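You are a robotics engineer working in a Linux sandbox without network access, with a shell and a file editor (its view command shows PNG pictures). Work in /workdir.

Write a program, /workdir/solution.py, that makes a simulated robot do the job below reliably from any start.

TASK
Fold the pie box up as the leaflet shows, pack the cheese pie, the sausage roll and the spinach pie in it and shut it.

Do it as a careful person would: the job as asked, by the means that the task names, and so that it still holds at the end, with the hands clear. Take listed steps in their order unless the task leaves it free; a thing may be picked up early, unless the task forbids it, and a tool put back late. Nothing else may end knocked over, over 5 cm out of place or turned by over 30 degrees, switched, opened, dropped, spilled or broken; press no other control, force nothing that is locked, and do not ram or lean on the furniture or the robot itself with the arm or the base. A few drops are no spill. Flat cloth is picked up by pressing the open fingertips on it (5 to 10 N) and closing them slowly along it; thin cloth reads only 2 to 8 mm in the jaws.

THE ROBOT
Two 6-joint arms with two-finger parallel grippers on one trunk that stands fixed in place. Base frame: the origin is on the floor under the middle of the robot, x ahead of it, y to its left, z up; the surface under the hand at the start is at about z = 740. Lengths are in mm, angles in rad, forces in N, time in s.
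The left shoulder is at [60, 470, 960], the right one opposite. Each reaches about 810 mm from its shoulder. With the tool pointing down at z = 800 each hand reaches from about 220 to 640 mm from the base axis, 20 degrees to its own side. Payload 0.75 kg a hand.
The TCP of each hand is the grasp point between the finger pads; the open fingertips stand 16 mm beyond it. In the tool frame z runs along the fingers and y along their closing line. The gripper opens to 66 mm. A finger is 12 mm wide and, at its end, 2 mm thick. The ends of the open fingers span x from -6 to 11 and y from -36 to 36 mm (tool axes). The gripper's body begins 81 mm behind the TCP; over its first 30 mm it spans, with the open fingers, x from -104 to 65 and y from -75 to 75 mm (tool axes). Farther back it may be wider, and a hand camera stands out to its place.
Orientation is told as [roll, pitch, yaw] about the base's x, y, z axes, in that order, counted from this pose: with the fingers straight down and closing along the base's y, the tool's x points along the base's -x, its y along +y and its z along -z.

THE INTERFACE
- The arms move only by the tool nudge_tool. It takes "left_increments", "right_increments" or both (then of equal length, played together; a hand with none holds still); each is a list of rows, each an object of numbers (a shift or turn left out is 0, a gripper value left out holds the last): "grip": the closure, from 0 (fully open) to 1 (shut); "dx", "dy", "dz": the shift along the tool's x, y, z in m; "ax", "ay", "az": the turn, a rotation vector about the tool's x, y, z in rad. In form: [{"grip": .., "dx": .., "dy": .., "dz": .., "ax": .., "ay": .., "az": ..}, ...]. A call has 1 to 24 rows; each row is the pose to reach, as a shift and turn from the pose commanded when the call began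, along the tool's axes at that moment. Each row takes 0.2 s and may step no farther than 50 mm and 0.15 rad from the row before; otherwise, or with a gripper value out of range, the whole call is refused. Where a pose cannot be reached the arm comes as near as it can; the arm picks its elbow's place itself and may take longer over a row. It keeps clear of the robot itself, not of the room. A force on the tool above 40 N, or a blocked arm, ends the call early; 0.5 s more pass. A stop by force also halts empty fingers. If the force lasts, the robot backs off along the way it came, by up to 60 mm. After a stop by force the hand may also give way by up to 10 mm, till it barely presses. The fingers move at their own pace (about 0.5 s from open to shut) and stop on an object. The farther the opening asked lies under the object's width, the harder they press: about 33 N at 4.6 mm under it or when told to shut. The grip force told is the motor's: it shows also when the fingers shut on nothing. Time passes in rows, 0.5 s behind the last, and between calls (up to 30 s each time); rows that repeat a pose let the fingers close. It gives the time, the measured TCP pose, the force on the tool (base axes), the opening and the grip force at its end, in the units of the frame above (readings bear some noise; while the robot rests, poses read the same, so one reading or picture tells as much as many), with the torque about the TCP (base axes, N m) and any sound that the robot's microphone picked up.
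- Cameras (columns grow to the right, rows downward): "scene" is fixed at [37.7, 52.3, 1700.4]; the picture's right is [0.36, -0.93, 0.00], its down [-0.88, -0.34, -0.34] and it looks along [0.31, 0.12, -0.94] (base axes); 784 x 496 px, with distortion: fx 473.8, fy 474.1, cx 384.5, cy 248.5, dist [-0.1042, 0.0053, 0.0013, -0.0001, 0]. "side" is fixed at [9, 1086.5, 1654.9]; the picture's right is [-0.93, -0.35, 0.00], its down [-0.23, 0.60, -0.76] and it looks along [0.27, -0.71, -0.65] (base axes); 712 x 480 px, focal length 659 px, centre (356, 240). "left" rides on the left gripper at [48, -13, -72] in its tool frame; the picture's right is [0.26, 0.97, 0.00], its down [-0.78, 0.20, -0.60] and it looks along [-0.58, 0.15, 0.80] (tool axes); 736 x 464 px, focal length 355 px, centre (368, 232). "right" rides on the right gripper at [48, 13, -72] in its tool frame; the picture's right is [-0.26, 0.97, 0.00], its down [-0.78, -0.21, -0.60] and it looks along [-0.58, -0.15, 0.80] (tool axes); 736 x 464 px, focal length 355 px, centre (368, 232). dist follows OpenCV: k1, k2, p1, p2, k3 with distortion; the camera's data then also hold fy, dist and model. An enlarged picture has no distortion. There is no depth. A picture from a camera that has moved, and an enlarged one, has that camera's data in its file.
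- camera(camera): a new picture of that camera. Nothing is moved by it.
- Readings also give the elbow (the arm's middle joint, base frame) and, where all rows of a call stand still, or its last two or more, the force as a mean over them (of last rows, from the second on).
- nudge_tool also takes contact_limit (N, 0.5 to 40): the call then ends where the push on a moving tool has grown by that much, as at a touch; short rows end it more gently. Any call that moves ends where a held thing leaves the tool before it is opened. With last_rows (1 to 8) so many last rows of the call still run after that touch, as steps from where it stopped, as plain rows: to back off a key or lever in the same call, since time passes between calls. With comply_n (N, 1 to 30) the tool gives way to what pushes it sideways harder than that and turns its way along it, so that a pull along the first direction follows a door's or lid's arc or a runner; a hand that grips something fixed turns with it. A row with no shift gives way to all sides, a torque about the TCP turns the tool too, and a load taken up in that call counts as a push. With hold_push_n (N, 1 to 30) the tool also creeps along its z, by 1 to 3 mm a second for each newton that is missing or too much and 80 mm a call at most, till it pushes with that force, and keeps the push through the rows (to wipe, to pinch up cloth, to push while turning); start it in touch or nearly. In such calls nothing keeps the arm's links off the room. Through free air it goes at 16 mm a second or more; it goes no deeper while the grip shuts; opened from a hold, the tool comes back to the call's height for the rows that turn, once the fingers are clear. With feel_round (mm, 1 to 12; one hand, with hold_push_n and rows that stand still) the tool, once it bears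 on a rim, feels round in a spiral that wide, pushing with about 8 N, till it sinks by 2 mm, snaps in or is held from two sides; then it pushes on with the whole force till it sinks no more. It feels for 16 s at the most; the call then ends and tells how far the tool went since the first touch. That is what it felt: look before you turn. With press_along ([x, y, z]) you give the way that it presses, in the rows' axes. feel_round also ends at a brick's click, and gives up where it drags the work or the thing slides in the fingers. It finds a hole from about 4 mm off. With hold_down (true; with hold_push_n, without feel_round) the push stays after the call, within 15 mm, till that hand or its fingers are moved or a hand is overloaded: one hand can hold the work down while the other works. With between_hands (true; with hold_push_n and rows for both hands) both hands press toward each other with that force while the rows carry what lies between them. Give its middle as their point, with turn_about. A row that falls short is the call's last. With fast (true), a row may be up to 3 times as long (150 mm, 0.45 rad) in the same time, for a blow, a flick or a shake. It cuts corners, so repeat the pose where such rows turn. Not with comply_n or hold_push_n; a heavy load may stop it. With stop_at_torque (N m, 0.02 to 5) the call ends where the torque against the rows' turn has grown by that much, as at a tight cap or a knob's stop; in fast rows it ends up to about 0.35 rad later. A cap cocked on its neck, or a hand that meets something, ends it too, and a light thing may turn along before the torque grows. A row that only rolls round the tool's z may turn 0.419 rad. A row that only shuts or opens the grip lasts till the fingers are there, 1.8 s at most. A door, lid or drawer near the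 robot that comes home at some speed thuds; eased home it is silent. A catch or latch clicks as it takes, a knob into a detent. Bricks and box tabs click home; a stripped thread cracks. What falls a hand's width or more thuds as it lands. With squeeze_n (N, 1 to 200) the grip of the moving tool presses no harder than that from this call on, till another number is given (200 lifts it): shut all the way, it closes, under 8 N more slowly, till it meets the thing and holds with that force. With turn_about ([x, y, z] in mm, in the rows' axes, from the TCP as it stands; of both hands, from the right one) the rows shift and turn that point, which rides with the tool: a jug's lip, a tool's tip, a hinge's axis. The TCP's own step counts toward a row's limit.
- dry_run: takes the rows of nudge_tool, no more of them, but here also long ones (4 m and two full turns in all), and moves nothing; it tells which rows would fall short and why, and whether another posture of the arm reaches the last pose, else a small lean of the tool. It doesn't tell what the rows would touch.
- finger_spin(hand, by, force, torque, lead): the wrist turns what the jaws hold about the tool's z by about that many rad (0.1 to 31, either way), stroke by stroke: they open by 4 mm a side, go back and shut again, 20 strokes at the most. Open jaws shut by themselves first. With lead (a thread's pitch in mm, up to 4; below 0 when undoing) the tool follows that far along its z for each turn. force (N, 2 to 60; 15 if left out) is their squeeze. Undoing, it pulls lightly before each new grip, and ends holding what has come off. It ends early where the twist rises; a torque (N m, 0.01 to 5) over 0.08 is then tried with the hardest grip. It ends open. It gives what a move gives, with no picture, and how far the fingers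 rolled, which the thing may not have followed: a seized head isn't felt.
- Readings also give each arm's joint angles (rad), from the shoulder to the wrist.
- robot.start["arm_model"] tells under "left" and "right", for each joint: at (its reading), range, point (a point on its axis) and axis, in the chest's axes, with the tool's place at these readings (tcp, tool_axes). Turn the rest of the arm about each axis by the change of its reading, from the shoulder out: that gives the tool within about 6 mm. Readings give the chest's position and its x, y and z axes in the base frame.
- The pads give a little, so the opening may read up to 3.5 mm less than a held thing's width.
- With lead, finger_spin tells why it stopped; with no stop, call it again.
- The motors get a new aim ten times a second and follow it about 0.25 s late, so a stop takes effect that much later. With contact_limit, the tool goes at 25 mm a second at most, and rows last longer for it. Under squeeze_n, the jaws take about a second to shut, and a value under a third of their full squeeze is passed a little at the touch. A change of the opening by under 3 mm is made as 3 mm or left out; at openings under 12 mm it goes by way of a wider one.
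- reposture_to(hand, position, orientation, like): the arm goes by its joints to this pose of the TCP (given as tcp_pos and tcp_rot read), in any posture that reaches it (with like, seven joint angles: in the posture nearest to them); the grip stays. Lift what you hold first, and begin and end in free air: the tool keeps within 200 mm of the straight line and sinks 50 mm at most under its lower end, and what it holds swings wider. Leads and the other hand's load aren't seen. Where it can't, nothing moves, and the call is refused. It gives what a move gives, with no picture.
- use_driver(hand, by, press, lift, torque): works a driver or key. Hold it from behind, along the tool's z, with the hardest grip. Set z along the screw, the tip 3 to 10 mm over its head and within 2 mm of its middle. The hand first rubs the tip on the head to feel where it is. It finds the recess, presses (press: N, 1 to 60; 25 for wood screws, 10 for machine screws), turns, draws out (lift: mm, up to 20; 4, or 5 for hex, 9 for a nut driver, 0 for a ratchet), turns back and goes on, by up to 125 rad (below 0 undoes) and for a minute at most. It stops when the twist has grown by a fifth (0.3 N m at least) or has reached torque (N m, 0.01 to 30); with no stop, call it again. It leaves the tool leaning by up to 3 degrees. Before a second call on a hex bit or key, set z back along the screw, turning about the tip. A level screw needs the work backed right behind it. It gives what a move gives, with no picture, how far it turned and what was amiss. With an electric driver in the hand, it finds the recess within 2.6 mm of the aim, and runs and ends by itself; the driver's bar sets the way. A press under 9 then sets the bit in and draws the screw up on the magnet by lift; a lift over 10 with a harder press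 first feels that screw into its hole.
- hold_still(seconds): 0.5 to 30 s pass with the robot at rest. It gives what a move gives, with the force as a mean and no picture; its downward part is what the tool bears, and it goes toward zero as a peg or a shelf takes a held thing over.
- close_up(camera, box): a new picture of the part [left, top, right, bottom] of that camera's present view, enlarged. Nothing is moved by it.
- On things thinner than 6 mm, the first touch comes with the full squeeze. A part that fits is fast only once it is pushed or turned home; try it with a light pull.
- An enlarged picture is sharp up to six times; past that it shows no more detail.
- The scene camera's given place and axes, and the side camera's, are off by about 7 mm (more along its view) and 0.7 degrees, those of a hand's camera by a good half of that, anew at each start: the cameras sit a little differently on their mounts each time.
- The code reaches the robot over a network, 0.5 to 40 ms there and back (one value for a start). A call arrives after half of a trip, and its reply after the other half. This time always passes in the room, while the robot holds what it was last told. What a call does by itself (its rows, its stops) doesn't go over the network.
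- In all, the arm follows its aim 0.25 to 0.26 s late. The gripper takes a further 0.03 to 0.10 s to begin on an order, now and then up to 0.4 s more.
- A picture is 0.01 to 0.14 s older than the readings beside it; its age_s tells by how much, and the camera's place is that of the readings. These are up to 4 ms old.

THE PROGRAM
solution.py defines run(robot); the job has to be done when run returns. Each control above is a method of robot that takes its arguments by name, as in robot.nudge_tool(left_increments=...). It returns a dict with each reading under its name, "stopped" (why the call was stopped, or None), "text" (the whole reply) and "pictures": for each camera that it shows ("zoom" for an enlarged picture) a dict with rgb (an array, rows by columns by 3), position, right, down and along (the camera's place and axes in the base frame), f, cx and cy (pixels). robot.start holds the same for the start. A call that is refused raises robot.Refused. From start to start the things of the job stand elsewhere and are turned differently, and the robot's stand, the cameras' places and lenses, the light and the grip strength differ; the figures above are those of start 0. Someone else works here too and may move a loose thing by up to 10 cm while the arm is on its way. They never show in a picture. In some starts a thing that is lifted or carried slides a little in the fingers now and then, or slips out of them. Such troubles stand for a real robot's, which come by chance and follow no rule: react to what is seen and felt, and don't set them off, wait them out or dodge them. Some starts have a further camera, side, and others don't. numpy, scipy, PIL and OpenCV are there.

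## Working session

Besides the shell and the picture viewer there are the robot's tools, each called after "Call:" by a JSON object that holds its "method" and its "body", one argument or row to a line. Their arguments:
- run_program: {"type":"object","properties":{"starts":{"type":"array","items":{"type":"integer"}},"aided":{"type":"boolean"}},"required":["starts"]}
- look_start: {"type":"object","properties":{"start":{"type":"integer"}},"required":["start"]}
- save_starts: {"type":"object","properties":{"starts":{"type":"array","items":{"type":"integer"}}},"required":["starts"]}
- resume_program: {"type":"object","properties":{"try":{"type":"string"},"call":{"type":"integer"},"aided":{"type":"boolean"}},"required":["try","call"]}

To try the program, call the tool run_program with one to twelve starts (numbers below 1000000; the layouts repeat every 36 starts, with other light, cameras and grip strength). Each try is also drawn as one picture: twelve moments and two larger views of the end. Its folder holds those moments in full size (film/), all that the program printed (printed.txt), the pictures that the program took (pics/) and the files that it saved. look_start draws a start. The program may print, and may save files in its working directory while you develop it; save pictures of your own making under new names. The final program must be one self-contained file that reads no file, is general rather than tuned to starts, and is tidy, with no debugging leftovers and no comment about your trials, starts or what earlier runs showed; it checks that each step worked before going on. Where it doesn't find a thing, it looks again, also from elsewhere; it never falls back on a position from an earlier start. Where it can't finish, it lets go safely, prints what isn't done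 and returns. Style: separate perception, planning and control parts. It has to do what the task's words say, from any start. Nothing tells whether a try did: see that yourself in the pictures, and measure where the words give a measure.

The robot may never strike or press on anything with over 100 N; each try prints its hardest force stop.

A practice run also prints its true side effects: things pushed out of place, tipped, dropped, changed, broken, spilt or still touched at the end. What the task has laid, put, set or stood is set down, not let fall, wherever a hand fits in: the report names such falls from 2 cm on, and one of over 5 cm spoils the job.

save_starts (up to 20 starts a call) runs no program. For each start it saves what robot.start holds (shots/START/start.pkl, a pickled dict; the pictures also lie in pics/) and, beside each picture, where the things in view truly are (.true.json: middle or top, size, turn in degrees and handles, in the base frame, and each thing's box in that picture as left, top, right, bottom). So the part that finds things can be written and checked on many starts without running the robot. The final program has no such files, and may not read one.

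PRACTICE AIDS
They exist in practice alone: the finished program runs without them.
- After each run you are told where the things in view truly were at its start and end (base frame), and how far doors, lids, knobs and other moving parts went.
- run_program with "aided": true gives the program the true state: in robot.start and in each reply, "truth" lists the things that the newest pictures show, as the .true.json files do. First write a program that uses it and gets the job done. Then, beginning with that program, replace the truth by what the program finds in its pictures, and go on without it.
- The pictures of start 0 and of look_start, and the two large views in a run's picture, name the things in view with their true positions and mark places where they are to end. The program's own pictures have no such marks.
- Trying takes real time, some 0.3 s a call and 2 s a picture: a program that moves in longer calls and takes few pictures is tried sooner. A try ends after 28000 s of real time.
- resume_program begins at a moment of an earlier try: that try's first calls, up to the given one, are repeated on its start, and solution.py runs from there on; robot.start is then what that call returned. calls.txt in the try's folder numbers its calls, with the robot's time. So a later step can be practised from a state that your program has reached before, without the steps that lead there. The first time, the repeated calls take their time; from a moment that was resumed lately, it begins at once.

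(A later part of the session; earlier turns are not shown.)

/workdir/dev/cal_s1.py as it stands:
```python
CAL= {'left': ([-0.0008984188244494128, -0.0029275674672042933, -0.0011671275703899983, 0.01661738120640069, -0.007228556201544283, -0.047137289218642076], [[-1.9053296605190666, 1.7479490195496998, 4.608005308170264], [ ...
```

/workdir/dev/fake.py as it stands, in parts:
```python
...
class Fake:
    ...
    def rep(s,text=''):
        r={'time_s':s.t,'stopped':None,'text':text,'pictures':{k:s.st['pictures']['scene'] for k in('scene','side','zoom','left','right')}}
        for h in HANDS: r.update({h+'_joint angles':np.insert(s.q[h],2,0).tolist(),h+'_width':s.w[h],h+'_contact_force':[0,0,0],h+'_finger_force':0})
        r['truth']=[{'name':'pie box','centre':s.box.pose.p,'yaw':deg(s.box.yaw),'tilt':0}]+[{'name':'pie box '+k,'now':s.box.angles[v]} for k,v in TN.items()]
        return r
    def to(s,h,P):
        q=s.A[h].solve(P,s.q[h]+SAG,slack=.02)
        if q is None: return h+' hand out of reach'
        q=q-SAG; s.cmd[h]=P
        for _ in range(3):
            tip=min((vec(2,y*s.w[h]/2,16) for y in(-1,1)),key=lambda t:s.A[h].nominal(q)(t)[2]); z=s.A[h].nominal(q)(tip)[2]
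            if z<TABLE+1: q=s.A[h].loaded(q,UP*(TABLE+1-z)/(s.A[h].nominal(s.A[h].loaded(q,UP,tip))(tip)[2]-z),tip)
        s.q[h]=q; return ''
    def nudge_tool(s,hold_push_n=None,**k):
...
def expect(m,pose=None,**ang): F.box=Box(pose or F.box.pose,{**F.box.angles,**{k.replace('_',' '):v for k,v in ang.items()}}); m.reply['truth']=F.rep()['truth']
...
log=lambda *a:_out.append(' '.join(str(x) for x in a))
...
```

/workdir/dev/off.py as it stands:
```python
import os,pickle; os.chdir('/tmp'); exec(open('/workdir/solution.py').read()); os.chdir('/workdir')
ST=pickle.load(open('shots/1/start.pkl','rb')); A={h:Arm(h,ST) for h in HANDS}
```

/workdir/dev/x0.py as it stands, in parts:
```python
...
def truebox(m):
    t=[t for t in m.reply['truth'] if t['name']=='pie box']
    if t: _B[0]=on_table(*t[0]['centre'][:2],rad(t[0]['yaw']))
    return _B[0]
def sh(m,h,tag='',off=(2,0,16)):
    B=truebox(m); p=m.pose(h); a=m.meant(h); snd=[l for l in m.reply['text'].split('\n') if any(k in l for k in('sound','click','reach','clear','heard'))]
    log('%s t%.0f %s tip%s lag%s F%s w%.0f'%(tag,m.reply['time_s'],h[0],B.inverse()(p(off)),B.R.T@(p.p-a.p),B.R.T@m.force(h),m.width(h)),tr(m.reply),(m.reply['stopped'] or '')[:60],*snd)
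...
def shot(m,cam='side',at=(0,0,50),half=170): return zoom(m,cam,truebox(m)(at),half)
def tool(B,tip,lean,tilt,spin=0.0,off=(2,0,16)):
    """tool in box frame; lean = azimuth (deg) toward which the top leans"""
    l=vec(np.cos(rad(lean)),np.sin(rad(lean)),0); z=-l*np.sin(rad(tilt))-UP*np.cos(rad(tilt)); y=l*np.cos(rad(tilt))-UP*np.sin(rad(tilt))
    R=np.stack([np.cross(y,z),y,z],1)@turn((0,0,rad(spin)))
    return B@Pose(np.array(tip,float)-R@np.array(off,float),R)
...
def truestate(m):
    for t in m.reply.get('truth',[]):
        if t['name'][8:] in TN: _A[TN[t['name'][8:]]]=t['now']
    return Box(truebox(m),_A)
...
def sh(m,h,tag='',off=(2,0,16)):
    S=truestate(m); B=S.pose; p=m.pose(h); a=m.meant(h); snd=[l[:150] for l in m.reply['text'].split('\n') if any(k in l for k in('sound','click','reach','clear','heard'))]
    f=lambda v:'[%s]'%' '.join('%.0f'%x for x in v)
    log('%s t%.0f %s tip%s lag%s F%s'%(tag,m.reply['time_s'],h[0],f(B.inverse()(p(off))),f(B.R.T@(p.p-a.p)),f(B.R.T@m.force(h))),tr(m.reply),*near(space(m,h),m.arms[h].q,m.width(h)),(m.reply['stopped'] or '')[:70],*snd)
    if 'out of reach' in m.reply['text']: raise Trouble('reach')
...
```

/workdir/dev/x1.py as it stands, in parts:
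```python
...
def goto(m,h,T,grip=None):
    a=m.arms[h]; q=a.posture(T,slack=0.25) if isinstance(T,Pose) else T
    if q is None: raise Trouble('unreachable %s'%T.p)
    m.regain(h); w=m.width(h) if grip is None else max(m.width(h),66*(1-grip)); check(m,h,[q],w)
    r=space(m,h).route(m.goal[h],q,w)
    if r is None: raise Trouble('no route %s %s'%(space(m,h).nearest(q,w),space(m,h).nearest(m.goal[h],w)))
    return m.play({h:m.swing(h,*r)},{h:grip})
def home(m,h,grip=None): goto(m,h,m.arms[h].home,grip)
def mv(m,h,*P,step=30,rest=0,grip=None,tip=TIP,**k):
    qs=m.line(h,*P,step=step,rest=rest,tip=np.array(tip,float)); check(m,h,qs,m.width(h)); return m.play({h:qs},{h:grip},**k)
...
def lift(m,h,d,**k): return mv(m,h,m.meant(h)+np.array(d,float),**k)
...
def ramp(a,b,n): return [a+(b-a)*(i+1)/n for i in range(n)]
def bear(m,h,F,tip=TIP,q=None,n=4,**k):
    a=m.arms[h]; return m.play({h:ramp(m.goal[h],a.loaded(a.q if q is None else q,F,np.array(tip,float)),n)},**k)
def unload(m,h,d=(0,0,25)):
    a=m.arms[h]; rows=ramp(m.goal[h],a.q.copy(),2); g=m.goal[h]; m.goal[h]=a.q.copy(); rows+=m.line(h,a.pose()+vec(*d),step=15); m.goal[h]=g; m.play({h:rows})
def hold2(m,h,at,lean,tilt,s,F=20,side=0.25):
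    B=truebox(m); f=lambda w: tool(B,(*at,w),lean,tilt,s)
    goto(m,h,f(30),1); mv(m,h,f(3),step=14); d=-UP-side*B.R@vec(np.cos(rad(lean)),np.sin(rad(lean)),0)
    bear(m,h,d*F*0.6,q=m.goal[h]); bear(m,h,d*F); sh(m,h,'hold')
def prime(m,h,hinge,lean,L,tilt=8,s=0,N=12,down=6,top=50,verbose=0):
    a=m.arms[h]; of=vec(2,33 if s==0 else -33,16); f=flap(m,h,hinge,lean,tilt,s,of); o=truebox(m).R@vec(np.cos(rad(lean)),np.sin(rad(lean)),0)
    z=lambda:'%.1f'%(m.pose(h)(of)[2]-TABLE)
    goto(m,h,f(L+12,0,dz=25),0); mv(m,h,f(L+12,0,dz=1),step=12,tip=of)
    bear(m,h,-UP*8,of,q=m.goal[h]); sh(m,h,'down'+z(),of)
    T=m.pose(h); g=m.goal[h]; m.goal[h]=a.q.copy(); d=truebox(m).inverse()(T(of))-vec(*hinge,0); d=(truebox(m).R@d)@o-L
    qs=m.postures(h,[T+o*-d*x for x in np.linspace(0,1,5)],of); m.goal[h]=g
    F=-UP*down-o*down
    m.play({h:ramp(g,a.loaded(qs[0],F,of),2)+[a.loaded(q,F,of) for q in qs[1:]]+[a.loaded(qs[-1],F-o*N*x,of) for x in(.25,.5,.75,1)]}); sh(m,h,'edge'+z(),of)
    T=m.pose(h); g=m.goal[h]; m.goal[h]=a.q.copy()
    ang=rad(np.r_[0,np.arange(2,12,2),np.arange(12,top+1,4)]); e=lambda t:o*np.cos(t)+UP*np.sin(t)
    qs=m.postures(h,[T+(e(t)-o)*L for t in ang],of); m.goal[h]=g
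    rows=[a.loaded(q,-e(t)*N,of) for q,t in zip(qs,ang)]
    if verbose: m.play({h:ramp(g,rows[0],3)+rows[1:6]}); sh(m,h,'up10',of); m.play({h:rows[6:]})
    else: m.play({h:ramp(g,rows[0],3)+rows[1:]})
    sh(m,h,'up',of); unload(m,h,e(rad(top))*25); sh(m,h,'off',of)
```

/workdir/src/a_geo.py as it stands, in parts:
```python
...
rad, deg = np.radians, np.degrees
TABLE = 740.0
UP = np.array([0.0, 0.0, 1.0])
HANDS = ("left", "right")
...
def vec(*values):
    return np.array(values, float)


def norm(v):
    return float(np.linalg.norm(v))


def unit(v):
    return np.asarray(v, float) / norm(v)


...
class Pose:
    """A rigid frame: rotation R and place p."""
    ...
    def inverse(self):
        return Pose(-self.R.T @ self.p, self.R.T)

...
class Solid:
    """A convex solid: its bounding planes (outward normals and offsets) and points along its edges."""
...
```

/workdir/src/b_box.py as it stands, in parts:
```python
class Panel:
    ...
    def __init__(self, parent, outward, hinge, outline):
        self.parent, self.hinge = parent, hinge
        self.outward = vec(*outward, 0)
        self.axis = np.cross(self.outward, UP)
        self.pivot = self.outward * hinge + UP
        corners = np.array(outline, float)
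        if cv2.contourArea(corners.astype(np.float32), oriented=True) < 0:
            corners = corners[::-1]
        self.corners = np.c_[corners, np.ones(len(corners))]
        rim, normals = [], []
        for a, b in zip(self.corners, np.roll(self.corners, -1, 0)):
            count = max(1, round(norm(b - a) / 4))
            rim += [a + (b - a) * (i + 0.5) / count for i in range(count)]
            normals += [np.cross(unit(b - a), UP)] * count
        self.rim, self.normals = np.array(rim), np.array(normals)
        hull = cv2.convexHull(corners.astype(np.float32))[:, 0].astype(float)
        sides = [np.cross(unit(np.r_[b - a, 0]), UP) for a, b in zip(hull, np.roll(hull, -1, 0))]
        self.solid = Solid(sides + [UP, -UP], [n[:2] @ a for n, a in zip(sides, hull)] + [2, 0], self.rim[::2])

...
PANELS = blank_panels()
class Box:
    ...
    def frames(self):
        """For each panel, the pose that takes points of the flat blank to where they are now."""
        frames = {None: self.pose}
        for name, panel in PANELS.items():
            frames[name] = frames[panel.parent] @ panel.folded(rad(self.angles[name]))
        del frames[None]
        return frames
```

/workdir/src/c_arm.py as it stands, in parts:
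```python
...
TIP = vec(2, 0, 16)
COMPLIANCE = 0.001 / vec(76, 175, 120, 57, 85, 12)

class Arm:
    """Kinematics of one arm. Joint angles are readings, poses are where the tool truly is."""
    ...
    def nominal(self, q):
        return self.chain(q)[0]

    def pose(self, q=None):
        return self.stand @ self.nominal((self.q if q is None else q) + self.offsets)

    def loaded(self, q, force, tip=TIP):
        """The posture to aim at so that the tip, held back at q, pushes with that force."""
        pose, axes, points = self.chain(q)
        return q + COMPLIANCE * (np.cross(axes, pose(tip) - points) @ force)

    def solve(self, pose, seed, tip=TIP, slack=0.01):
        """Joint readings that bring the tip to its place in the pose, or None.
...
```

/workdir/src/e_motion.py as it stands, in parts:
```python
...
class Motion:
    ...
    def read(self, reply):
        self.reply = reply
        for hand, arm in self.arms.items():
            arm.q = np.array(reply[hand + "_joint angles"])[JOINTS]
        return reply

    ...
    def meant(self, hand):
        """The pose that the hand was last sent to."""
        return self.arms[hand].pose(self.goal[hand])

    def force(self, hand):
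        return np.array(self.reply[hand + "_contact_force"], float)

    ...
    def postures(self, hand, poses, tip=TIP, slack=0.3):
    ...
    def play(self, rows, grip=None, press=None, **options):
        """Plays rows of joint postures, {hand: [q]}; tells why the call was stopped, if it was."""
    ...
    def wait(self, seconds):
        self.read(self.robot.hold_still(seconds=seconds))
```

Call:
{"method": "resume_program", "body": {
  "try": "runs/016_start1",
  "call": 31,
  "aided": true
}}

```text
start 1: the program ran to its end; ended at 160 s after 51 calls; force stops 1, the hardest at 42 N; side effects: pie box is still touched; picture: runs/030_start1/film.png
truly, at the start (base frame, mm): pie box middle [371.0, 172.0, 741.0], turned -96.0 degrees; cheese pie middle [526.0, -306.0, 754.0], turned 54.0 degrees; pie box inside top [375.0, 171.0, 742.0], turned -96.0 degrees; sausage roll middle [455.0, -255.0, 755.0], turned 54.0 degrees; spinach pie middle [383.0, -203.0, 754.0], turned 54.0 degrees; pastry tray middle [455.0, -255.0, 744.0], turned 54.0 degrees; pie box front wall middle [281.0, 181.0, 741.0], turned to 0.0 degrees (shut 90.0, open 0.0); pie box right front ear middle [271.0, 67.0, 741.0], turned to -0.0 degrees (shut 90.0, open 0.0); pie box right outer wall middle [359.0, 49.0, 741.0], turned to -0.0 degrees (shut 90.0, open 0.0); pie box right wall top middle [356.0, 15.0, 741.0], turned to 0.0 degrees (shut 90.0, open 0.0); pie box back wall middle [461.0, 163.0, 741.0], turned to -0.0 degrees (shut 90.0, open 0.0); pie box right back ear middle [448.0, 49.0, 741.0], turned to 0.0 degrees (shut 90.0, open 0.0); pie box right inner wall middle [352.0, -18.0, 741.0], turned to 0.0 degrees (shut 90.0, open 0.0); pie box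 left front ear middle [294.0, 294.0, 741.0], turned to -0.0 degrees (shut 90.0, open 0.0); pie box left outer wall middle [383.0, 294.0, 741.0], turned to -0.0 degrees (shut 90.0, open 0.0); pie box left back ear middle [471.0, 277.0, 741.0], turned to 0.0 degrees (shut 90.0, open 0.0)
truly, at the end (base frame, mm): pie box middle [330.0, 58.0, 741.0], turned -109.0 degrees; cheese pie middle [526.0, -306.0, 754.0], turned 54.0 degrees; pie box inside top [333.0, 56.0, 742.0], turned -109.0 degrees; sausage roll middle [455.0, -255.0, 755.0], turned 54.0 degrees; spinach pie middle [383.0, -203.0, 754.0], turned 54.0 degrees; pie box left outer wall middle [370.0, 174.0, 741.0], turned to 0.0 degrees (shut 90.0, open 0.0); pie box left wall top middle [381.0, 206.0, 741.0], turned to 0.0 degrees (shut 90.0, open 0.0); pie box left front ear middle [282.0, 193.0, 750.0], turned to 19.7 degrees (shut 90.0, open 0.0); pie box right wall top middle [278.0, -91.0, 741.0], turned to -0.0 degrees (shut 90.0, open 0.0); pie box right outer wall middle [290.0, -59.0, 741.0], turned to 0.0 degrees (shut 90.0, open 0.0); pie box right inner wall middle [267.0, -123.0, 741.0], turned to -0.0 degrees (shut 90.0, open 0.0); pie box left back ear middle [451.0, 137.0, 741.0], turned to 0.6 degrees (shut 90.0, open 0.0); pie box front wall middle [244.0, 87.0, 741.0], turned to 0.1 degrees (shut 90.0, open 0.0); pie box left inner wall middle [392.0, 238.0, 741.0], turned to -0.0 degrees (shut 90.0, open 0.0); pie box back wall middle [415.0, 28.0, 741.0], turned to 0.0 degrees (shut 90.0, open 0.0); pie box right front ear middle [208.0, -21.0, 741.0], turned to 0.2 degrees (shut 90.0, open 0.0)
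truly, parts that move: pie box front wall turns from 90 (shut) to 0 (open) degrees: 0 at the start, 0 to 0.6 on the way, 0.1 at the end; pie box right front ear turns from 90 (shut) to 0 (open) degrees: -0 at the start, -0 to 0.2 on the way, 0.2 at the end; pie box right outer wall turns from 90 (shut) to 0 (open) degrees: -0 at the start, -0 to 0.1 on the way, 0 at the end; pie box right wall top turns from 90 (shut) to 0 (open) degrees: 0 at the start, 0 to 0 on the way, -0 at the end; pie box back wall turns from 90 (shut) to 0 (open) degrees: -0 at the start, -0 to -0 on the way, 0 at the end; pie box right back ear turns from 90 (shut) to 0 (open) degrees: 0 at the start, 0 to 0.3 on the way, 0.3 at the end; pie box right inner wall turns from 90 (shut) to 0 (open) degrees: 0 at the start, 0 to 0 on the way, -0 at the end; pie box left front ear turns from 90 (shut) to 0 (open) degrees: -0 at the start, -0 to 48.6 on the way, 19.7 at the end
```

```bash
cd /workdir; W=170 ./lg
```

```text
runs/030_start1
hold t83 r tip[70 -17 6] lag[-24 21 58] F[1 3 34] box(372,175,-96) 
down-0.1 t89 l tip[-153 -85 -0] lag[5 6 3] F[2 3 8] box(372,175,-96) 
edge0.5 t91 l tip[-141 -82 0] lag[-21 2 -3] F[-21 -8 1] box(372,175,-96) 
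up10 t94 l tip[-142 -80 10] lag[-16 -2 -4] F[-13 -3 -2] box(372,175,-95) FW=0 LFE=10 left_front_ear/+finger:0 
up t96 l tip[-125 -80 41] lag[-9 5 3] F[-10 -2 6] box(372,174,-95) LFE=48 left_front_ear/+finger:0 
off t97 l tip[-139 -79 61] lag[2 1 0] F[2 4 -2] box(372,174,-95) LFE=20 
down0.4 t101 l tip[-156 84 0] lag[0 9 10] F[0 1 15] box(372,175,-95) 
edge0.5 t104 l tip[-142 82 1] lag[-46 16 1] F[-17 -3 7] box(373,174,-96) 
up10 t105 l tip[-143 79 1] lag[0 0 0] F[0 -2 -0] box(373,171,-97) stopped in row 3 (right hand): the force on the tool passed its limit 
up t107 l tip[-119 74 34] lag[-3 4 3] F[-2 -1 -2] box(371,161,-96) LBE=0 
off t109 l tip[-137 76 55] lag[-2 3 2] F[2 5 -2] box(371,161,-96) LBE=0 
down1.3 t113 l tip[-154 191 1] lag[-2 12 18] F[2 6 17] box(371,161,-96) LBE=0 
edge0.9 t116 l tip[-138 168 1] lag[-19 9 6] F[-7 -7 8] box(354,134,-106) LBE=0 
up10 t118 l tip[-120 144 3] lag[-0 -4 -8] F[-1 -2 -2] box(348,120,-113) LBE=0 
up t120 l tip[-122 142 20] lag[-1 -2 -5] F[-1 -6 1] box(348,120,-113) LBE=0 
off t122 l tip[-138 133 28] lag[-1 -3 -11] F[2 8 -2] box(348,120,-113) LBE=0 
down1.0 t126 l tip[-236 -1 1] lag[-2 8 9] F[1 -3 17] box(348,120,-113) LBE=0 LFE=19 
edge0.7 t128 l tip[-222 -1 1] lag[-8 6 7] F[-5 2 8] box(337,87,-111) LBE=0 LFE=19 
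up10 t131 l tip[-223 -5 7] lag[-1 -2 -3] F[-0 4 -3] box(330,58,-109) LBE=0 LFE=19 
up t133 l tip[-211 -11 36] lag[0 -1 -3] F[-1 -1 -3] box(330,58,-109) LBE=0 LFE=19 
off t134 l tip[-228 -10 52] lag[-1 1 -3] F[0 0 -2] box(330,58,-109) LBE=0 LFE=19 
 t134 r tip[-52 2 6] lag[1 1 -1] F[-0 -0 1] box(330,58,-109) LBE=0 LFE=19 
hold t146 l tip[-66 -11 2] lag[0 26 26] F[-7 2 37] box(330,58,-109) LBE=0 LFE=19 
down1.2 t152 r tip[236 -3 1] lag[-7 -1 8] F[1 -1 20] box(330,58,-109) LBE=0 LFE=19 
edge13.8 t154 r tip[185 -5 14] lag[1 -1 -3] F[1 2 -2] box(330,58,-109) LBE=0 LFE=19 
up10 t157 r tip[160 -7 35] lag[1 -1 -4] F[1 0 -3] box(330,58,-109) LBE=0 LFE=19 
up t159 r tip[159 -10 57] lag[1 -2 -1] F[5 -0 2] box(330,58,-109) LBE=0 LFE=19 
off t160 r tip[176 -11 73] lag[1 -1 -3] F[-5 -0 -1] box(330,58,-109) LBE=0 LFE=19 
TROUBLE would hit (-14.232940673828125, 'minus finger', 'deck') at [211.  -32.8 786.5]
```

```bash
cd /workdir; sed -i 's/vec(76, 175, 120, 57, 85, 12)/vec(76, 265, 227, 57, 100, 12)/' src/c_arm.py
python3 - <<'E'
s=open('dev/x1.py').read()
s=s.replace("bear(m,h,d*F*0.6,q=m.goal[h]); bear(m,h,d*F); sh(m,h,'hold')","""bear(m,h,d*F*0.6,q=m.goal[h]); k=0.8
    for i in range(3):
        bear(m,h,d*F*k,n=2); sh(m,h,'hold%.2f'%k)
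        if abs(m.force(h)[2]-F)<3: break
        k+=0.8*(F-m.force(h)[2])/F""")
open('dev/x1.py','w').write(s)
E
cat > dev/e7.py <<'E'
def go(m):
    hold2(m,'right',(70,-10),0,20,180,F=24)
    for (hinge,L) in(((-88.5,-85),54.5),((-88.5,85),54.5),((-83,190),55),((-157,0),65.3)):
        prime(m,'left',hinge,180,L,N=11); sh(m,'right')
    unload(m,'right',(0,0,40)); home(m,'right')
    hold2(m,'left',(-70,-10),180,20,0,F=24)
    for (hinge,L) in(((157,0),65.3),((88.5,-85),54.5)):
        prime(m,'right',hinge,0,L,s=180,N=11); sh(m,'left')
E
./mk dev/cal_s1.py dev/x1.py dev/e7.py
```

```text
(no output)
```

Call:
{"method": "resume_program", "body": {
  "try": "runs/016_start1",
  "call": 31,
  "aided": true
}}

```text
start 1: the program ran to its end; ended at 168 s after 50 calls; force stops 0; side effects: pie box is still touched; picture: runs/031_start1/film.png
truly, at the start (base frame, mm): pie box middle [371.0, 172.0, 741.0], turned -96.0 degrees; cheese pie middle [526.0, -306.0, 754.0], turned 54.0 degrees; pie box inside top [375.0, 171.0, 742.0], turned -96.0 degrees; sausage roll middle [455.0, -255.0, 755.0], turned 54.0 degrees; spinach pie middle [383.0, -203.0, 754.0], turned 54.0 degrees; pastry tray middle [455.0, -255.0, 744.0], turned 54.0 degrees; pie box front wall middle [281.0, 181.0, 741.0], turned to 0.0 degrees (shut 90.0, open 0.0); pie box right front ear middle [271.0, 67.0, 741.0], turned to -0.0 degrees (shut 90.0, open 0.0); pie box right outer wall middle [359.0, 49.0, 741.0], turned to -0.0 degrees (shut 90.0, open 0.0); pie box right wall top middle [356.0, 15.0, 741.0], turned to 0.0 degrees (shut 90.0, open 0.0); pie box back wall middle [461.0, 163.0, 741.0], turned to -0.0 degrees (shut 90.0, open 0.0); pie box right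 back ear middle [448.0, 49.0, 741.0], turned to 0.0 degrees (shut 90.0, open 0.0); pie box right inner wall middle [352.0, -18.0, 741.0], turned to 0.0 degrees (shut 90.0, open 0.0); pie box left front ear middle [294.0, 294.0, 741.0], turned to -0.0 degrees (shut 90.0, open 0.0); pie box left outer wall middle [383.0, 294.0, 741.0], turned to -0.0 degrees (shut 90.0, open 0.0); pie box left back ear middle [471.0, 277.0, 741.0], turned to 0.0 degrees (shut 90.0, open 0.0)
truly, at the end (base frame, mm): pie box middle [373.0, 173.0, 741.0], turned -105.0 degrees; cheese pie middle [526.0, -306.0, 754.0], turned 54.0 degrees; pie box inside top [377.0, 172.0, 742.0], turned -105.0 degrees; sausage roll middle [455.0, -255.0, 755.0], turned 54.0 degrees; spinach pie middle [383.0, -203.0, 754.0], turned 54.0 degrees; pie box left outer wall middle [404.0, 292.0, 741.0], turned to 0.1 degrees (shut 90.0, open 0.0); pie box right front ear middle [259.0, 85.0, 747.0], turned to 14.0 degrees (shut 90.0, open 0.0); pie box left wall top middle [413.0, 325.0, 741.0], turned to -0.6 degrees (shut 90.0, open 0.0); pie box left front ear middle [316.0, 304.0, 750.0], turned to 19.6 degrees (shut 90.0, open 0.0); pie box right outer wall middle [343.0, 54.0, 741.0], turned to 0.2 degrees (shut 90.0, open 0.0); pie box left back ear middle [488.0, 261.0, 745.0], turned to 8.8 degrees (shut 90.0, open 0.0); pie box right wall top middle [334.0, 20.0, 741.0], turned to -0.6 degrees (shut 90.0, open 0.0); pie box front wall middle [286.0, 195.0, 741.0], turned to 0.0 degrees (shut 90.0, open 0.0); pie box left inner wall middle [421.0, 357.0, 748.0], turned to 14.1 degrees (shut 90.0, open 0.0); pie box right inner wall middle [325.0, -12.0, 745.0], turned to 7.4 degrees (shut 90.0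, open 0.0); pie box back wall middle [461.0, 150.0, 741.0], turned to 0.0 degrees (shut 90.0, open 0.0)
truly, parts that move: pie box front wall turns from 90 (shut) to 0 (open) degrees: 0 at the start, 0 to 0.2 on the way, 0 at the end; pie box right front ear turns from 90 (shut) to 0 (open) degrees: -0 at the start, -0 to 38 on the way, 14 at the end; pie box right outer wall turns from 90 (shut) to 0 (open) degrees: -0 at the start, -0.1 to 0.2 on the way, 0.2 at the end; pie box right wall top turns from 90 (shut) to 0 (open) degrees: 0 at the start, -0.7 to 10.5 on the way, -0.6 at the end; pie box back wall turns from 90 (shut) to 0 (open) degrees: -0 at the start, -0 to 0.1 on the way, 0 at the end; pie box right back ear turns from 90 (shut) to 0 (open) degrees: 0 at the start, 0 to 0.1 on the way, 0.1 at the end; pie box right inner wall turns from 90 (shut) to 0 (open) degrees: 0 at the start, 0 to 26.2 on the way, 7.4 at the end; pie box left front ear turns from 90 (shut) to 0 (open) degrees: -0 at the start, -0 to 48.3 on the way, 19.6 at the end
```

```bash
cd /workdir; W=150 ./lg
```

```text
runs/031_start1
hold0.80 t83 r tip[69 -18 5] lag[-12 15 36] F[-0 3 22] box(373,176,-96) 
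down-0.1 t88 l tip[-152 -86 -0] lag[4 2 1] F[1 3 4] box(373,176,-96) 
edge0.4 t91 l tip[-142 -85 0] lag[-18 4 -1] F[-19 -6 7] box(373,176,-96) 
up t95 l tip[-124 -85 41] lag[-8 4 2] F[-8 -2 4] box(373,176,-96) LFE=48 left_front_ear/+finger:0 
off t96 l tip[-139 -84 61] lag[1 0 1] F[1 3 -2] box(373,176,-96) LFE=19 
 t96 r tip[70 -17 4] lag[-11 15 35] F[1 2 23] box(373,176,-96) LFE=19 
down0.5 t100 l tip[-154 86 1] lag[2 6 6] F[2 2 12] box(373,176,-96) 
edge0.7 t103 l tip[-141 87 1] lag[-44 18 2] F[-16 -2 5] box(374,175,-96) 
up t107 l tip[-104 73 31] lag[1 -2 -4] F[-1 -1 -2] box(374,174,-97) LBE=8 
off t108 l tip[-122 70 44] lag[-2 -2 -6] F[2 5 -1] box(374,174,-97) LBE=8 
 t108 r tip[69 -17 5] lag[-11 15 35] F[7 0 24] box(374,174,-97) LBE=8 
down1.5 t112 l tip[-149 192 1] lag[1 8 11] F[1 -2 11] box(374,175,-97) LBE=8 
edge1.4 t115 l tip[-136 188 1] lag[-64 25 4] F[-16 -1 9] box(376,173,-99) LBE=8 
up t119 l tip[-125 176 27] lag[-33 7 -5] F[-5 -1 -2] box(378,172,-101) LBE=8 LW=37 left_wing/+finger:0 
off t120 l tip[-141 169 34] lag[-0 -5 -12] F[3 8 -2] box(378,172,-101) LBE=8 LW=27 
 t120 r tip[69 -18 4] lag[-12 13 35] F[7 -0 25] box(378,172,-101) LBE=8 LW=27 
down0.6 t125 l tip[-233 -2 1] lag[1 3 4] F[1 0 8] box(378,172,-101) LBE=8 LFE=19 
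edge0.6 t127 l tip[-221 -2 1] lag[-33 7 3] F[-17 1 10] box(378,172,-101) LBE=8 LFE=19 
up t132 l tip[-200 -3 47] lag[-16 6 3] F[-8 0 4] box(378,172,-101) LBE=8 LFE=19 LI=38 LT=10 left_inner/+finger:0 
off t133 l tip[-217 -2 64] lag[-0 1 -3] F[0 0 -4] box(378,172,-101) LFE=19 LI=14 LT=0 
 t133 r tip[68 -18 5] lag[-12 13 36] F[6 0 24] box(378,172,-101) LFE=19 LI=14 LT=0 
hold0.80 t143 l tip[-70 -10 3] lag[-5 15 13] F[-5 1 22] box(377,170,-101) LBE=8 LFE=19 LI=14 LT=0 LW=27 
down2.1 t149 r tip[230 -4 2] lag[-9 -1 10] F[-3 1 13] box(377,170,-101) LBE=8 LFE=19 LI=14 LT=0 
edge2.0 t151 r tip[222 -6 2] lag[22 18 -8] F[20 -1 4] box(377,170,-101) LBE=8 LFE=19 LI=14 LT=0 
up t156 r tip[211 -5 40] lag[15 11 -6] F[18 -4 8] box(377,170,-101) LBE=8 LFE=19 LI=14 LT=0 RI=26 RT=10 right_inner/-finger:0 
off t157 r tip[230 -7 50] lag[3 -1 -10] F[-7 3 -2] box(377,170,-101) LBE=8 LFE=19 LI=14 LT=0 RI=7 RT=0 
 t157 l tip[-70 -10 2] lag[-5 14 13] F[-6 0 23] box(377,170,-101) LBE=8 LFE=19 LI=14 LT=0 RI=7 RT=0 
down2.4 t160 r tip[156 -85 2] lag[-5 1 12] F[0 -0 18] box(377,170,-101) LBE=8 LFE=19 LI=14 LT=0 RI=7 RT=0 
edge2.7 t163 r tip[144 -84 3] lag[10 4 -7] F[13 1 4] box(374,172,-104) LBE=8 LFE=19 LI=14 LT=0 RI=7 RT=0 
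up t167 r tip[134 -84 36] lag[7 5 -1] F[21 -2 9] box(373,173,-105) LBE=8 LFE=19 LI=14 LT=0 RFE=38 RI=7 RT=0 right_front_ear/-finger:1 
off t168 r tip[153 -83 44] lag[3 1 -11] F[-10 1 -2] box(373,173,-105) LBE=8 LFE=19 LI=14 LT=0 RFE=14 RI=7 RT=0 
 t168 l tip[-69 -10 2] lag[-7 14 13] F[-7 -1 23] box(373,173,-105) LBE=8 LFE=19 LI=14 LT=0 RFE=14 RI=7 RT=0 
```

```bash
cd /workdir
cat >> dev/x1.py <<'E'
def onpanel(S,name,p,z,y):
    z=unit(vec(*z)); y=unit(vec(*y)); return S.frames()[name]@Pose(p,np.stack([np.cross(y,z),y,z],1))
E
cat > dev/e8.py <<'E'
def go(m):
    hold2(m,'left',(-35,40),90,25,0,F=24)
    prime(m,'right',(-40,-58.5),-90,64.2,tilt=15,N=13,top=52)
    unload(m,'left',(0,0,40)); lift(m,'right',(0,0,30))
    goto(m,'left',tool(truebox(m),(0,300,60),90,8,0),0)
    hold2(m,'right',(-20,-40),-90,38,0,F=24)
    prime(m,'left',(0,236.5),90,58.3,N=13,top=52); expect(m,tuck=20)
    of=vec(2,33,16); B=truebox(m)
    mv(m,'left',tool(B,(0,310,25),90,30,0,of),tool(B,(0,305,6),90,60,0,of),tip=of); sh(m,'left','pre',of)
    mv(m,'left',tool(B,(0,274,4),90,60,0,of),step=10,tip=of); sh(m,'left','under',of); shot(m,at=(0,200,30))
    mv(m,'left',m.meant('left'),rest=3,grip=1); sh(m,'left','shut'); shot(m,at=(0,200,30))
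E
./mk dev/cal_s1.py dev/x1.py dev/e8.py; python3 dev/fake.py 387 182 -14
```

```text
hold1.60 t8 l tip[-61 4 2] lag[15 -12 24] F[0 0 0] box(387,182,-14) 
hold2.40 t8 l tip[-83 -20 3] lag[19 -18 35] F[0 0 0] box(387,182,-14) 
TROUBLE would hit (0.037689208984375, 'minus knuckle', 'other rail') at [320.4  88.4 790. ]
```

```bash
cd /workdir; python3 - <<'E'
s=open('dev/fake.py').read()
a=s.index("        for _ in range(3):\n            tip=min"); b=s.index("        s.q[h]=q; return ''")
s=s[:a]+'''        A=s.A[h]; tip=min((vec(2,y*s.w[h]/2,16) for y in(-1,1)),key=lambda t:A.nominal(q)(t)[2]); p=A.nominal(q)(tip); s.F[h]=np.zeros(3)
        if p[2]<TABLE+1:
            an=A.nominal(s.q[h])(tip); an[2]=TABLE+1; C=np.stack([A.nominal(A.loaded(q,e,tip))(tip)-p for e in np.eye(3)],1)
            for _ in range(60):
                F=np.linalg.solve(C,an-p)
                if norm(F[:2])<=1.3*F[2]: break
                an[:2]-=0.7*unit(F[:2])
            q=A.loaded(q,F,tip); s.F[h]=F
'''+s[b:]
s=s.replace("s.t=0;","s.t=0; s.F={h:np.zeros(3) for h in HANDS};").replace("h+'_contact_force':[0,0,0]","h+'_contact_force':s.F[h]")
open('dev/fake.py','w').write(s)
E
N=20 python3 dev/fake.py 387 182 -14
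```

```text
hold0.80 t7 l tip[-41 41 1] lag[13 5 12] F[1 6 27] box(387,182,-14) 
down1.2 t15 r tip[-43 -135 1] lag[-2 7 14] F[0 -0 12] box(387,182,-14) 
edge16.2 t17 r tip[-62 -100 16] lag[-2 5 8] F[0 0 0] box(387,182,-14) 
up t22 r tip[-72 -75 53] lag[-2 1 2] F[0 0 0] box(387,182,-14) 
off t23 r tip[-72 -91 74] lag[-0 -0 2] F[0 0 0] box(387,182,-14) 
hold0.80 t31 r tip[-17 -47 2] lag[11 16 42] F[-2 -16 31] box(387,182,-14) 
hold0.56 t32 r tip[-17 -48 1] lag[8 12 28] F[1 2 10] box(387,182,-14) 
hold1.02 t33 r tip[-18 -53 3] lag[14 20 53] F[-2 -21 41] box(387,182,-14) 
down1.1 t36 l tip[-4 304 1] lag[2 -2 5] F[-3 -1 16] box(387,182,-14) 
edge1.2 t39 l tip[-9 281 1] lag[-0 32 7] F[-2 15 12] box(387,182,-14) 
up t43 l tip[-19 237 40] lag[-3 -2 1] F[0 0 0] box(387,182,-14) 
off t44 l tip[-15 254 64] lag[3 2 4] F[0 0 0] box(387,182,-14) 
pre t46 l tip[1 307 5] lag[1 2 -1] F[0 0 0] box(387,182,-14) TK=20 tuck/-finger:-2 
under t48 l tip[-0 272 5] lag[-0 -2 1] F[0 0 0] box(387,182,-14) TK=20 tuck/-finger:-27 
shut t49 l tip[-0 255 34] lag[-0 -2 1] F[0 0 0] box(387,182,-14) TK=20 tuck/+finger:-29 
```

Call:
{"method": "resume_program", "body": {
  "try": "runs/024_start1",
  "call": 47,
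  "aided": true
}}

```text
start 1: the program ran to its end; ended at 155 s after 33 calls; force stops 0; side effects: pie box is still touched; pie box flap is still touched; picture: runs/032_start1/film.png
truly, at the start (base frame, mm): pie box middle [371.0, 172.0, 741.0], turned -96.0 degrees; cheese pie middle [526.0, -306.0, 754.0], turned 54.0 degrees; pie box inside top [375.0, 171.0, 742.0], turned -96.0 degrees; sausage roll middle [455.0, -255.0, 755.0], turned 54.0 degrees; spinach pie middle [383.0, -203.0, 754.0], turned 54.0 degrees; pastry tray middle [455.0, -255.0, 744.0], turned 54.0 degrees; pie box front wall middle [281.0, 181.0, 741.0], turned to 0.0 degrees (shut 90.0, open 0.0); pie box right front ear middle [271.0, 67.0, 741.0], turned to -0.0 degrees (shut 90.0, open 0.0); pie box right outer wall middle [359.0, 49.0, 741.0], turned to -0.0 degrees (shut 90.0, open 0.0); pie box right wall top middle [356.0, 15.0, 741.0], turned to 0.0 degrees (shut 90.0, open 0.0); pie box back wall middle [461.0, 163.0, 741.0], turned to -0.0 degrees (shut 90.0, open 0.0); pie box right back ear middle [448.0, 49.0, 741.0], turned to 0.0 degrees (shut 90.0, open 0.0); pie box right inner wall middle [352.0, -18.0, 741.0], turned to 0.0 degrees (shut 90.0, open 0.0); pie box left front ear middle [294.0, 294.0, 741.0], turned to -0.0 degrees (shut 90.0, open 0.0); pie box left outer wall middle [383.0, 294.0, 741.0], turned to -0.0 degrees (shut 90.0, open 0.0); pie box left back ear middle [471.0, 277.0, 741.0], turned to 0.0 degrees (shut 90.0, open 0.0)
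truly, at the end (base frame, mm): pie box middle [388.0, 185.0, 741.0], turned -14.0 degrees; cheese pie middle [526.0, -306.0, 754.0], turned 54.0 degrees; pie box inside top [389.0, 189.0, 742.0], turned -14.0 degrees; sausage roll middle [455.0, -255.0, 755.0], turned 54.0 degrees; spinach pie middle [383.0, -203.0, 754.0], turned 54.0 degrees; pie box tuck flap middle [452.0, 439.0, 770.0], turned to 23.7 degrees (shut 90.0, open 0.0); pie box front wall middle [367.0, 98.0, 741.0], turned to 0.0 degrees (shut 90.0, open 0.0); pie box lid middle [432.0, 359.0, 750.0], turned to 4.3 degrees (shut 90.0, open 0.0); pie box left front ear middle [256.0, 126.0, 741.0], turned to 0.1 degrees (shut 90.0, open 0.0); pie box left outer wall middle [269.0, 215.0, 741.0], turned to 0.0 degrees (shut 90.0, open 0.0); pie box right front ear middle [478.0, 71.0, 741.0], turned to 0.1 degrees (shut 90.0, open 0.0); pie box right lid wing middle [536.0, 335.0, 750.0], turned to 0.0 degrees (shut 90.0, open 0.0); pie box back wall middle [410.0, 273.0, 742.0], turned to 2.0 degrees (shut 90.0, open 0.0); pie box left lid wing middle [329.0, 386.0, 750.0], turned to 0.1 degrees (shut 90.0, open 0.0); pie box left wall top middle [236.0, 223.0, 741.0], turned to 0.6 degrees (shut 90.0, open 0.0); pie box right outer wall middle [508.0, 155.0, 741.0], turned to 0.0 degrees (shut 90.0, open 0.0)
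truly, parts that move: pie box front wall turns from 90 (shut) to 0 (open) degrees: 0 at the start, 0 to 0 on the way, 0 at the end; pie box right front ear turns from 90 (shut) to 0 (open) degrees: -0 at the start, -0 to 0.1 on the way, 0.1 at the end; pie box right outer wall turns from 90 (shut) to 0 (open) degrees: -0 at the start, -0 to -0 on the way, 0 at the end; pie box right wall top turns from 90 (shut) to 0 (open) degrees: 0 at the start, 0 to 0 on the way, 0 at the end; pie box back wall turns from 90 (shut) to 0 (open) degrees: -0 at the start, -0 to 2 on the way, 2 at the end; pie box right back ear turns from 90 (shut) to 0 (open) degrees: 0 at the start, 0 to 0.1 on the way, 0.1 at the end; pie box right inner wall turns from 90 (shut) to 0 (open) degrees: 0 at the start, 0 to 0 on the way, 0 at the end; pie box left front ear turns from 90 (shut) to 0 (open) degrees: -0 at the start, -0 to 0.1 on the way, 0.1 at the end
```

```bash
cd /workdir; W=170 ./lg
```

```text
runs/032_start1
hold0.80 t113 l tip[-32 40 3] lag[14 4 13] F[-0 6 22] box(387,182,-14) LT=0 
down2.9 t121 r tip[-43 -134 3] lag[-2 8 15] F[-0 -1 17] box(387,182,-14) LT=0 
edge3.7 t124 r tip[-43 -122 4] lag[19 -16 -9] F[0 -23 6] box(387,182,-14) LT=0 
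up t128 r tip[-50 -102 36] lag[3 -4 -5] F[-2 -6 -1] box(387,182,-14) LT=0 
off t130 r tip[-49 -122 42] lag[1 -4 -15] F[2 11 -2] box(387,182,-14) LT=0 
hold0.80 t138 r tip[-20 -42 5] lag[12 19 42] F[2 1 22] box(389,185,-14) LT=0 
down0.6 t142 l tip[-1 306 1] lag[4 1 5] F[-1 1 12] box(389,185,-14) LT=0 
edge1.1 t144 l tip[-1 294 1] lag[5 46 7] F[2 20 9] box(389,185,-14) LT=0 
up t148 l tip[-9 251 35] lag[-2 0 -3] F[4 1 -3] box(389,185,-14) LT=0 TK=9 tuck/rail:-28 
off t150 l tip[-10 266 51] lag[-1 -0 -3] F[-1 -0 -3] box(389,185,-14) LT=0 TK=9 tuck/wrist:-28 
pre t152 l tip[1 307 5] lag[0 1 -1] F[-4 -3 2] box(388,185,-14) LT=0 TK=9 tuck/-finger:-12 
under t153 l tip[2 289 3] lag[1 15 -1] F[3 6 -1] box(388,185,-14) LT=0 TK=9 table/+knuckle:5 tuck/-finger:-28 
shut t155 l tip[2 257 30] lag[1 -0 -2] F[0 1 0] box(388,185,-14) BW=2 LID=4 LT=0 TK=23 tuck/+finger:-26 
```

```bash
cd /workdir; python3 - <<'E'
s=open('src/b_box.py').read()
s=s.replace("hull = cv2.convexHull(corners.astype(np.float32))[:, 0].astype(float)","hull = cv2.approxPolyDP(cv2.convexHull(corners.astype(np.float32)), 1.0, True)[:, 0].astype(float)")
s=s.replace("Solid(sides + [UP, -UP], [n[:2] @ a for n, a in zip(sides, hull)] + [2, 0], self.rim[::2])","Solid([UP, -UP] + sides, [2, 0] + [n[:2] @ a for n, a in zip(sides, hull)], self.rim[::2])")
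open('src/b_box.py','w').write(s)
s=open('dev/x1.py').read()
a=s.index('def prime('); b=s.index('def onpanel')
s=s[:a]+'''def post(m,h,poses,tip=TIP):
    g=m.goal[h]; m.goal[h]=m.arms[h].q.copy()
    try: return m.postures(h,poses,np.array(tip,float))
    finally: m.goal[h]=g
def prime(m,h,name,at,tilt=8,s=0,N=13,down=9,top=52,verbose=0,stepa=4):
    a=m.arms[h]; P=PANELS[name]; B=truebox(m); o=B.R@P.outward; L=(P.corners@P.outward).max()-P.hinge; lean=deg(np.arctan2(P.outward[1],P.outward[0]))
    of=vec(2,33 if s==0 else -33,16); E=P.outward*(P.hinge+L)+np.abs(P.axis)*at; f=lambda d,z:tool(B,E+P.outward*d+UP*z,lean,tilt,s,of)
    def rel(tag):
        S=truestate(m); p=S.frames()[name].inverse()(m.pose(h)(of))-E; F=S.frames()[name].R.T@m.force(h)
        log(tag,'t%.1f ang %.1f  r%.1f side%.1f n%.1f  F r%.0f side%.0f n%.0f'%(m.reply['time_s'],S.angles[name],p@P.outward,p@P.axis,p[2],F@P.outward,F@P.axis,F[2]),'box',S.pose.p[:2],m.reply['stopped'] or '')
    goto(m,h,f(10,25),0); mv(m,h,f(10,1),step=12,tip=of)
    bear(m,h,-UP*down*0.7,of,q=m.goal[h]); rel('down')
    T=m.pose(h); d=(T(of)-B(E))@o+3; qs=post(m,h,[T+o*-d*x for x in np.linspace(0,1,5)],of); F=-UP*down-o*down*0.8
    m.play({h:ramp(m.goal[h],a.loaded(qs[0],F,of),2)+[a.loaded(q,F,of) for q in qs[1:]]}); rel('slid')
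    bear(m,h,-UP*down-o*(N+3),of); rel('edge')
    T=m.pose(h); ang=rad(np.r_[0,np.arange(stepa,top+1,stepa)]); e=lambda t:o*np.cos(t)+UP*np.sin(t)
    rows=[a.loaded(q,-e(t)*N,of) for q,t in zip(post(m,h,[T+(e(t)-o)*L for t in ang],of),ang)]
    if verbose:
        m.play({h:ramp(m.goal[h],rows[0],3)}); rel('free')
        for i,r in enumerate(rows[1:]):
            m.play({h:[r]}); rel('arc')
            if i==4: m.wait(3); rel('wait')
    else: m.play({h:ramp(m.goal[h],rows[0],2)+rows[1:]}); rel('up')
    unload(m,h,e(rad(top))*25); rel('off')
'''+s[b:]
open('dev/x1.py','w').write(s)
E
cat > dev/e8.py <<'E'
def go(m):
    hold2(m,'left',(-35,40),90,25,0,F=24)
    prime(m,'right','front',-40,tilt=15,verbose=1)
    unload(m,'left',(0,0,40)); lift(m,'right',(0,0,30))
    goto(m,'left',tool(truebox(m),(0,300,60),90,8,0),0)
    hold2(m,'right',(-20,-40),-90,38,0,F=24)
    prime(m,'left','tuck',0,verbose=1)
E
./mk dev/cal_s1.py dev/x1.py dev/e8.py; python3 dev/fake.py 387 182 -14
```

```text
arc t61.2 ang 0.0  r-41.6 side-22.1 n37.5  F r0 side0 n0 box [387. 182.] 
arc t61.9 ang 0.0  r-43.0 side-22.5 n39.8  F r0 side0 n0 box [387. 182.] 
off t63.2 ang 0.0  r-25.1 side-19.0 n63.9  F r0 side0 n0 box [387. 182.] 
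```

Call:
{"method": "resume_program", "body": {
  "try": "runs/024_start1",
  "call": 47,
  "aided": true
}}

```text
start 1: the program ran to its end; ended at 171 s after 57 calls; force stops 0; side effects: pie box is still touched; picture: runs/033_start1/film.png
truly, at the start (base frame, mm): pie box middle [371.0, 172.0, 741.0], turned -96.0 degrees; cheese pie middle [526.0, -306.0, 754.0], turned 54.0 degrees; pie box inside top [375.0, 171.0, 742.0], turned -96.0 degrees; sausage roll middle [455.0, -255.0, 755.0], turned 54.0 degrees; spinach pie middle [383.0, -203.0, 754.0], turned 54.0 degrees; pastry tray middle [455.0, -255.0, 744.0], turned 54.0 degrees; pie box front wall middle [281.0, 181.0, 741.0], turned to 0.0 degrees (shut 90.0, open 0.0); pie box right front ear middle [271.0, 67.0, 741.0], turned to -0.0 degrees (shut 90.0, open 0.0); pie box right outer wall middle [359.0, 49.0, 741.0], turned to -0.0 degrees (shut 90.0, open 0.0); pie box right wall top middle [356.0, 15.0, 741.0], turned to 0.0 degrees (shut 90.0, open 0.0); pie box back wall middle [461.0, 163.0, 741.0], turned to -0.0 degrees (shut 90.0, open 0.0); pie box right back ear middle [448.0, 49.0, 741.0], turned to 0.0 degrees (shut 90.0, open 0.0); pie box right inner wall middle [352.0, -18.0, 741.0], turned to 0.0 degrees (shut 90.0, open 0.0); pie box left front ear middle [294.0, 294.0, 741.0], turned to -0.0 degrees (shut 90.0, open 0.0); pie box left outer wall middle [383.0, 294.0, 741.0], turned to -0.0 degrees (shut 90.0, open 0.0); pie box left back ear middle [471.0, 277.0, 741.0], turned to 0.0 degrees (shut 90.0, open 0.0)
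truly, at the end (base frame, mm): pie box middle [389.0, 184.0, 741.0], turned -14.0 degrees; cheese pie middle [526.0, -306.0, 754.0], turned 54.0 degrees; pie box inside top [390.0, 188.0, 742.0], turned -14.0 degrees; sausage roll middle [455.0, -255.0, 755.0], turned 54.0 degrees; spinach pie middle [383.0, -203.0, 754.0], turned 54.0 degrees; pie box front wall middle [367.0, 96.0, 741.0], turned to 0.1 degrees (shut 90.0, open 0.0); pie box tuck flap middle [451.0, 442.0, 746.0], turned to 9.6 degrees (shut 90.0, open 0.0); pie box lid middle [431.0, 359.0, 741.0], turned to -0.0 degrees (shut 90.0, open 0.0); pie box left front ear middle [256.0, 124.0, 741.0], turned to 0.1 degrees (shut 90.0, open 0.0); pie box left outer wall middle [269.0, 213.0, 741.0], turned to 0.0 degrees (shut 90.0, open 0.0); pie box left lid wing middle [328.0, 385.0, 741.0], turned to 0.1 degrees (shut 90.0, open 0.0); pie box right front ear middle [479.0, 70.0, 741.0], turned to 0.1 degrees (shut 90.0, open 0.0); pie box right lid wing middle [535.0, 335.0, 741.0], turned to 0.0 degrees (shut 90.0, open 0.0); pie box back wall middle [410.0, 272.0, 741.0], turned to -0.0 degrees (shut 90.0, open 0.0); pie box left wall top middle [236.0, 221.0, 741.0], turned to 0.6 degrees (shut 90.0, open 0.0); pie box right outer wall middle [508.0, 155.0, 741.0], turned to 0.0 degrees (shut 90.0, open 0.0)
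truly, parts that move: pie box front wall turns from 90 (shut) to 0 (open) degrees: 0 at the start, 0 to 5.2 on the way, 0.1 at the end; pie box right front ear turns from 90 (shut) to 0 (open) degrees: -0 at the start, -0 to 0.1 on the way, 0.1 at the end; pie box right outer wall turns from 90 (shut) to 0 (open) degrees: -0 at the start, -0 to -0 on the way, 0 at the end; pie box right wall top turns from 90 (shut) to 0 (open) degrees: 0 at the start, 0 to 0 on the way, 0 at the end; pie box back wall turns from 90 (shut) to 0 (open) degrees: -0 at the start, -0 to 0.2 on the way, -0 at the end; pie box right back ear turns from 90 (shut) to 0 (open) degrees: 0 at the start, 0 to 0.1 on the way, 0.1 at the end; pie box right inner wall turns from 90 (shut) to 0 (open) degrees: 0 at the start, 0 to 0 on the way, 0 at the end; pie box left front ear turns from 90 (shut) to 0 (open) degrees: -0 at the start, -0 to 0.1 on the way, 0.1 at the end
```

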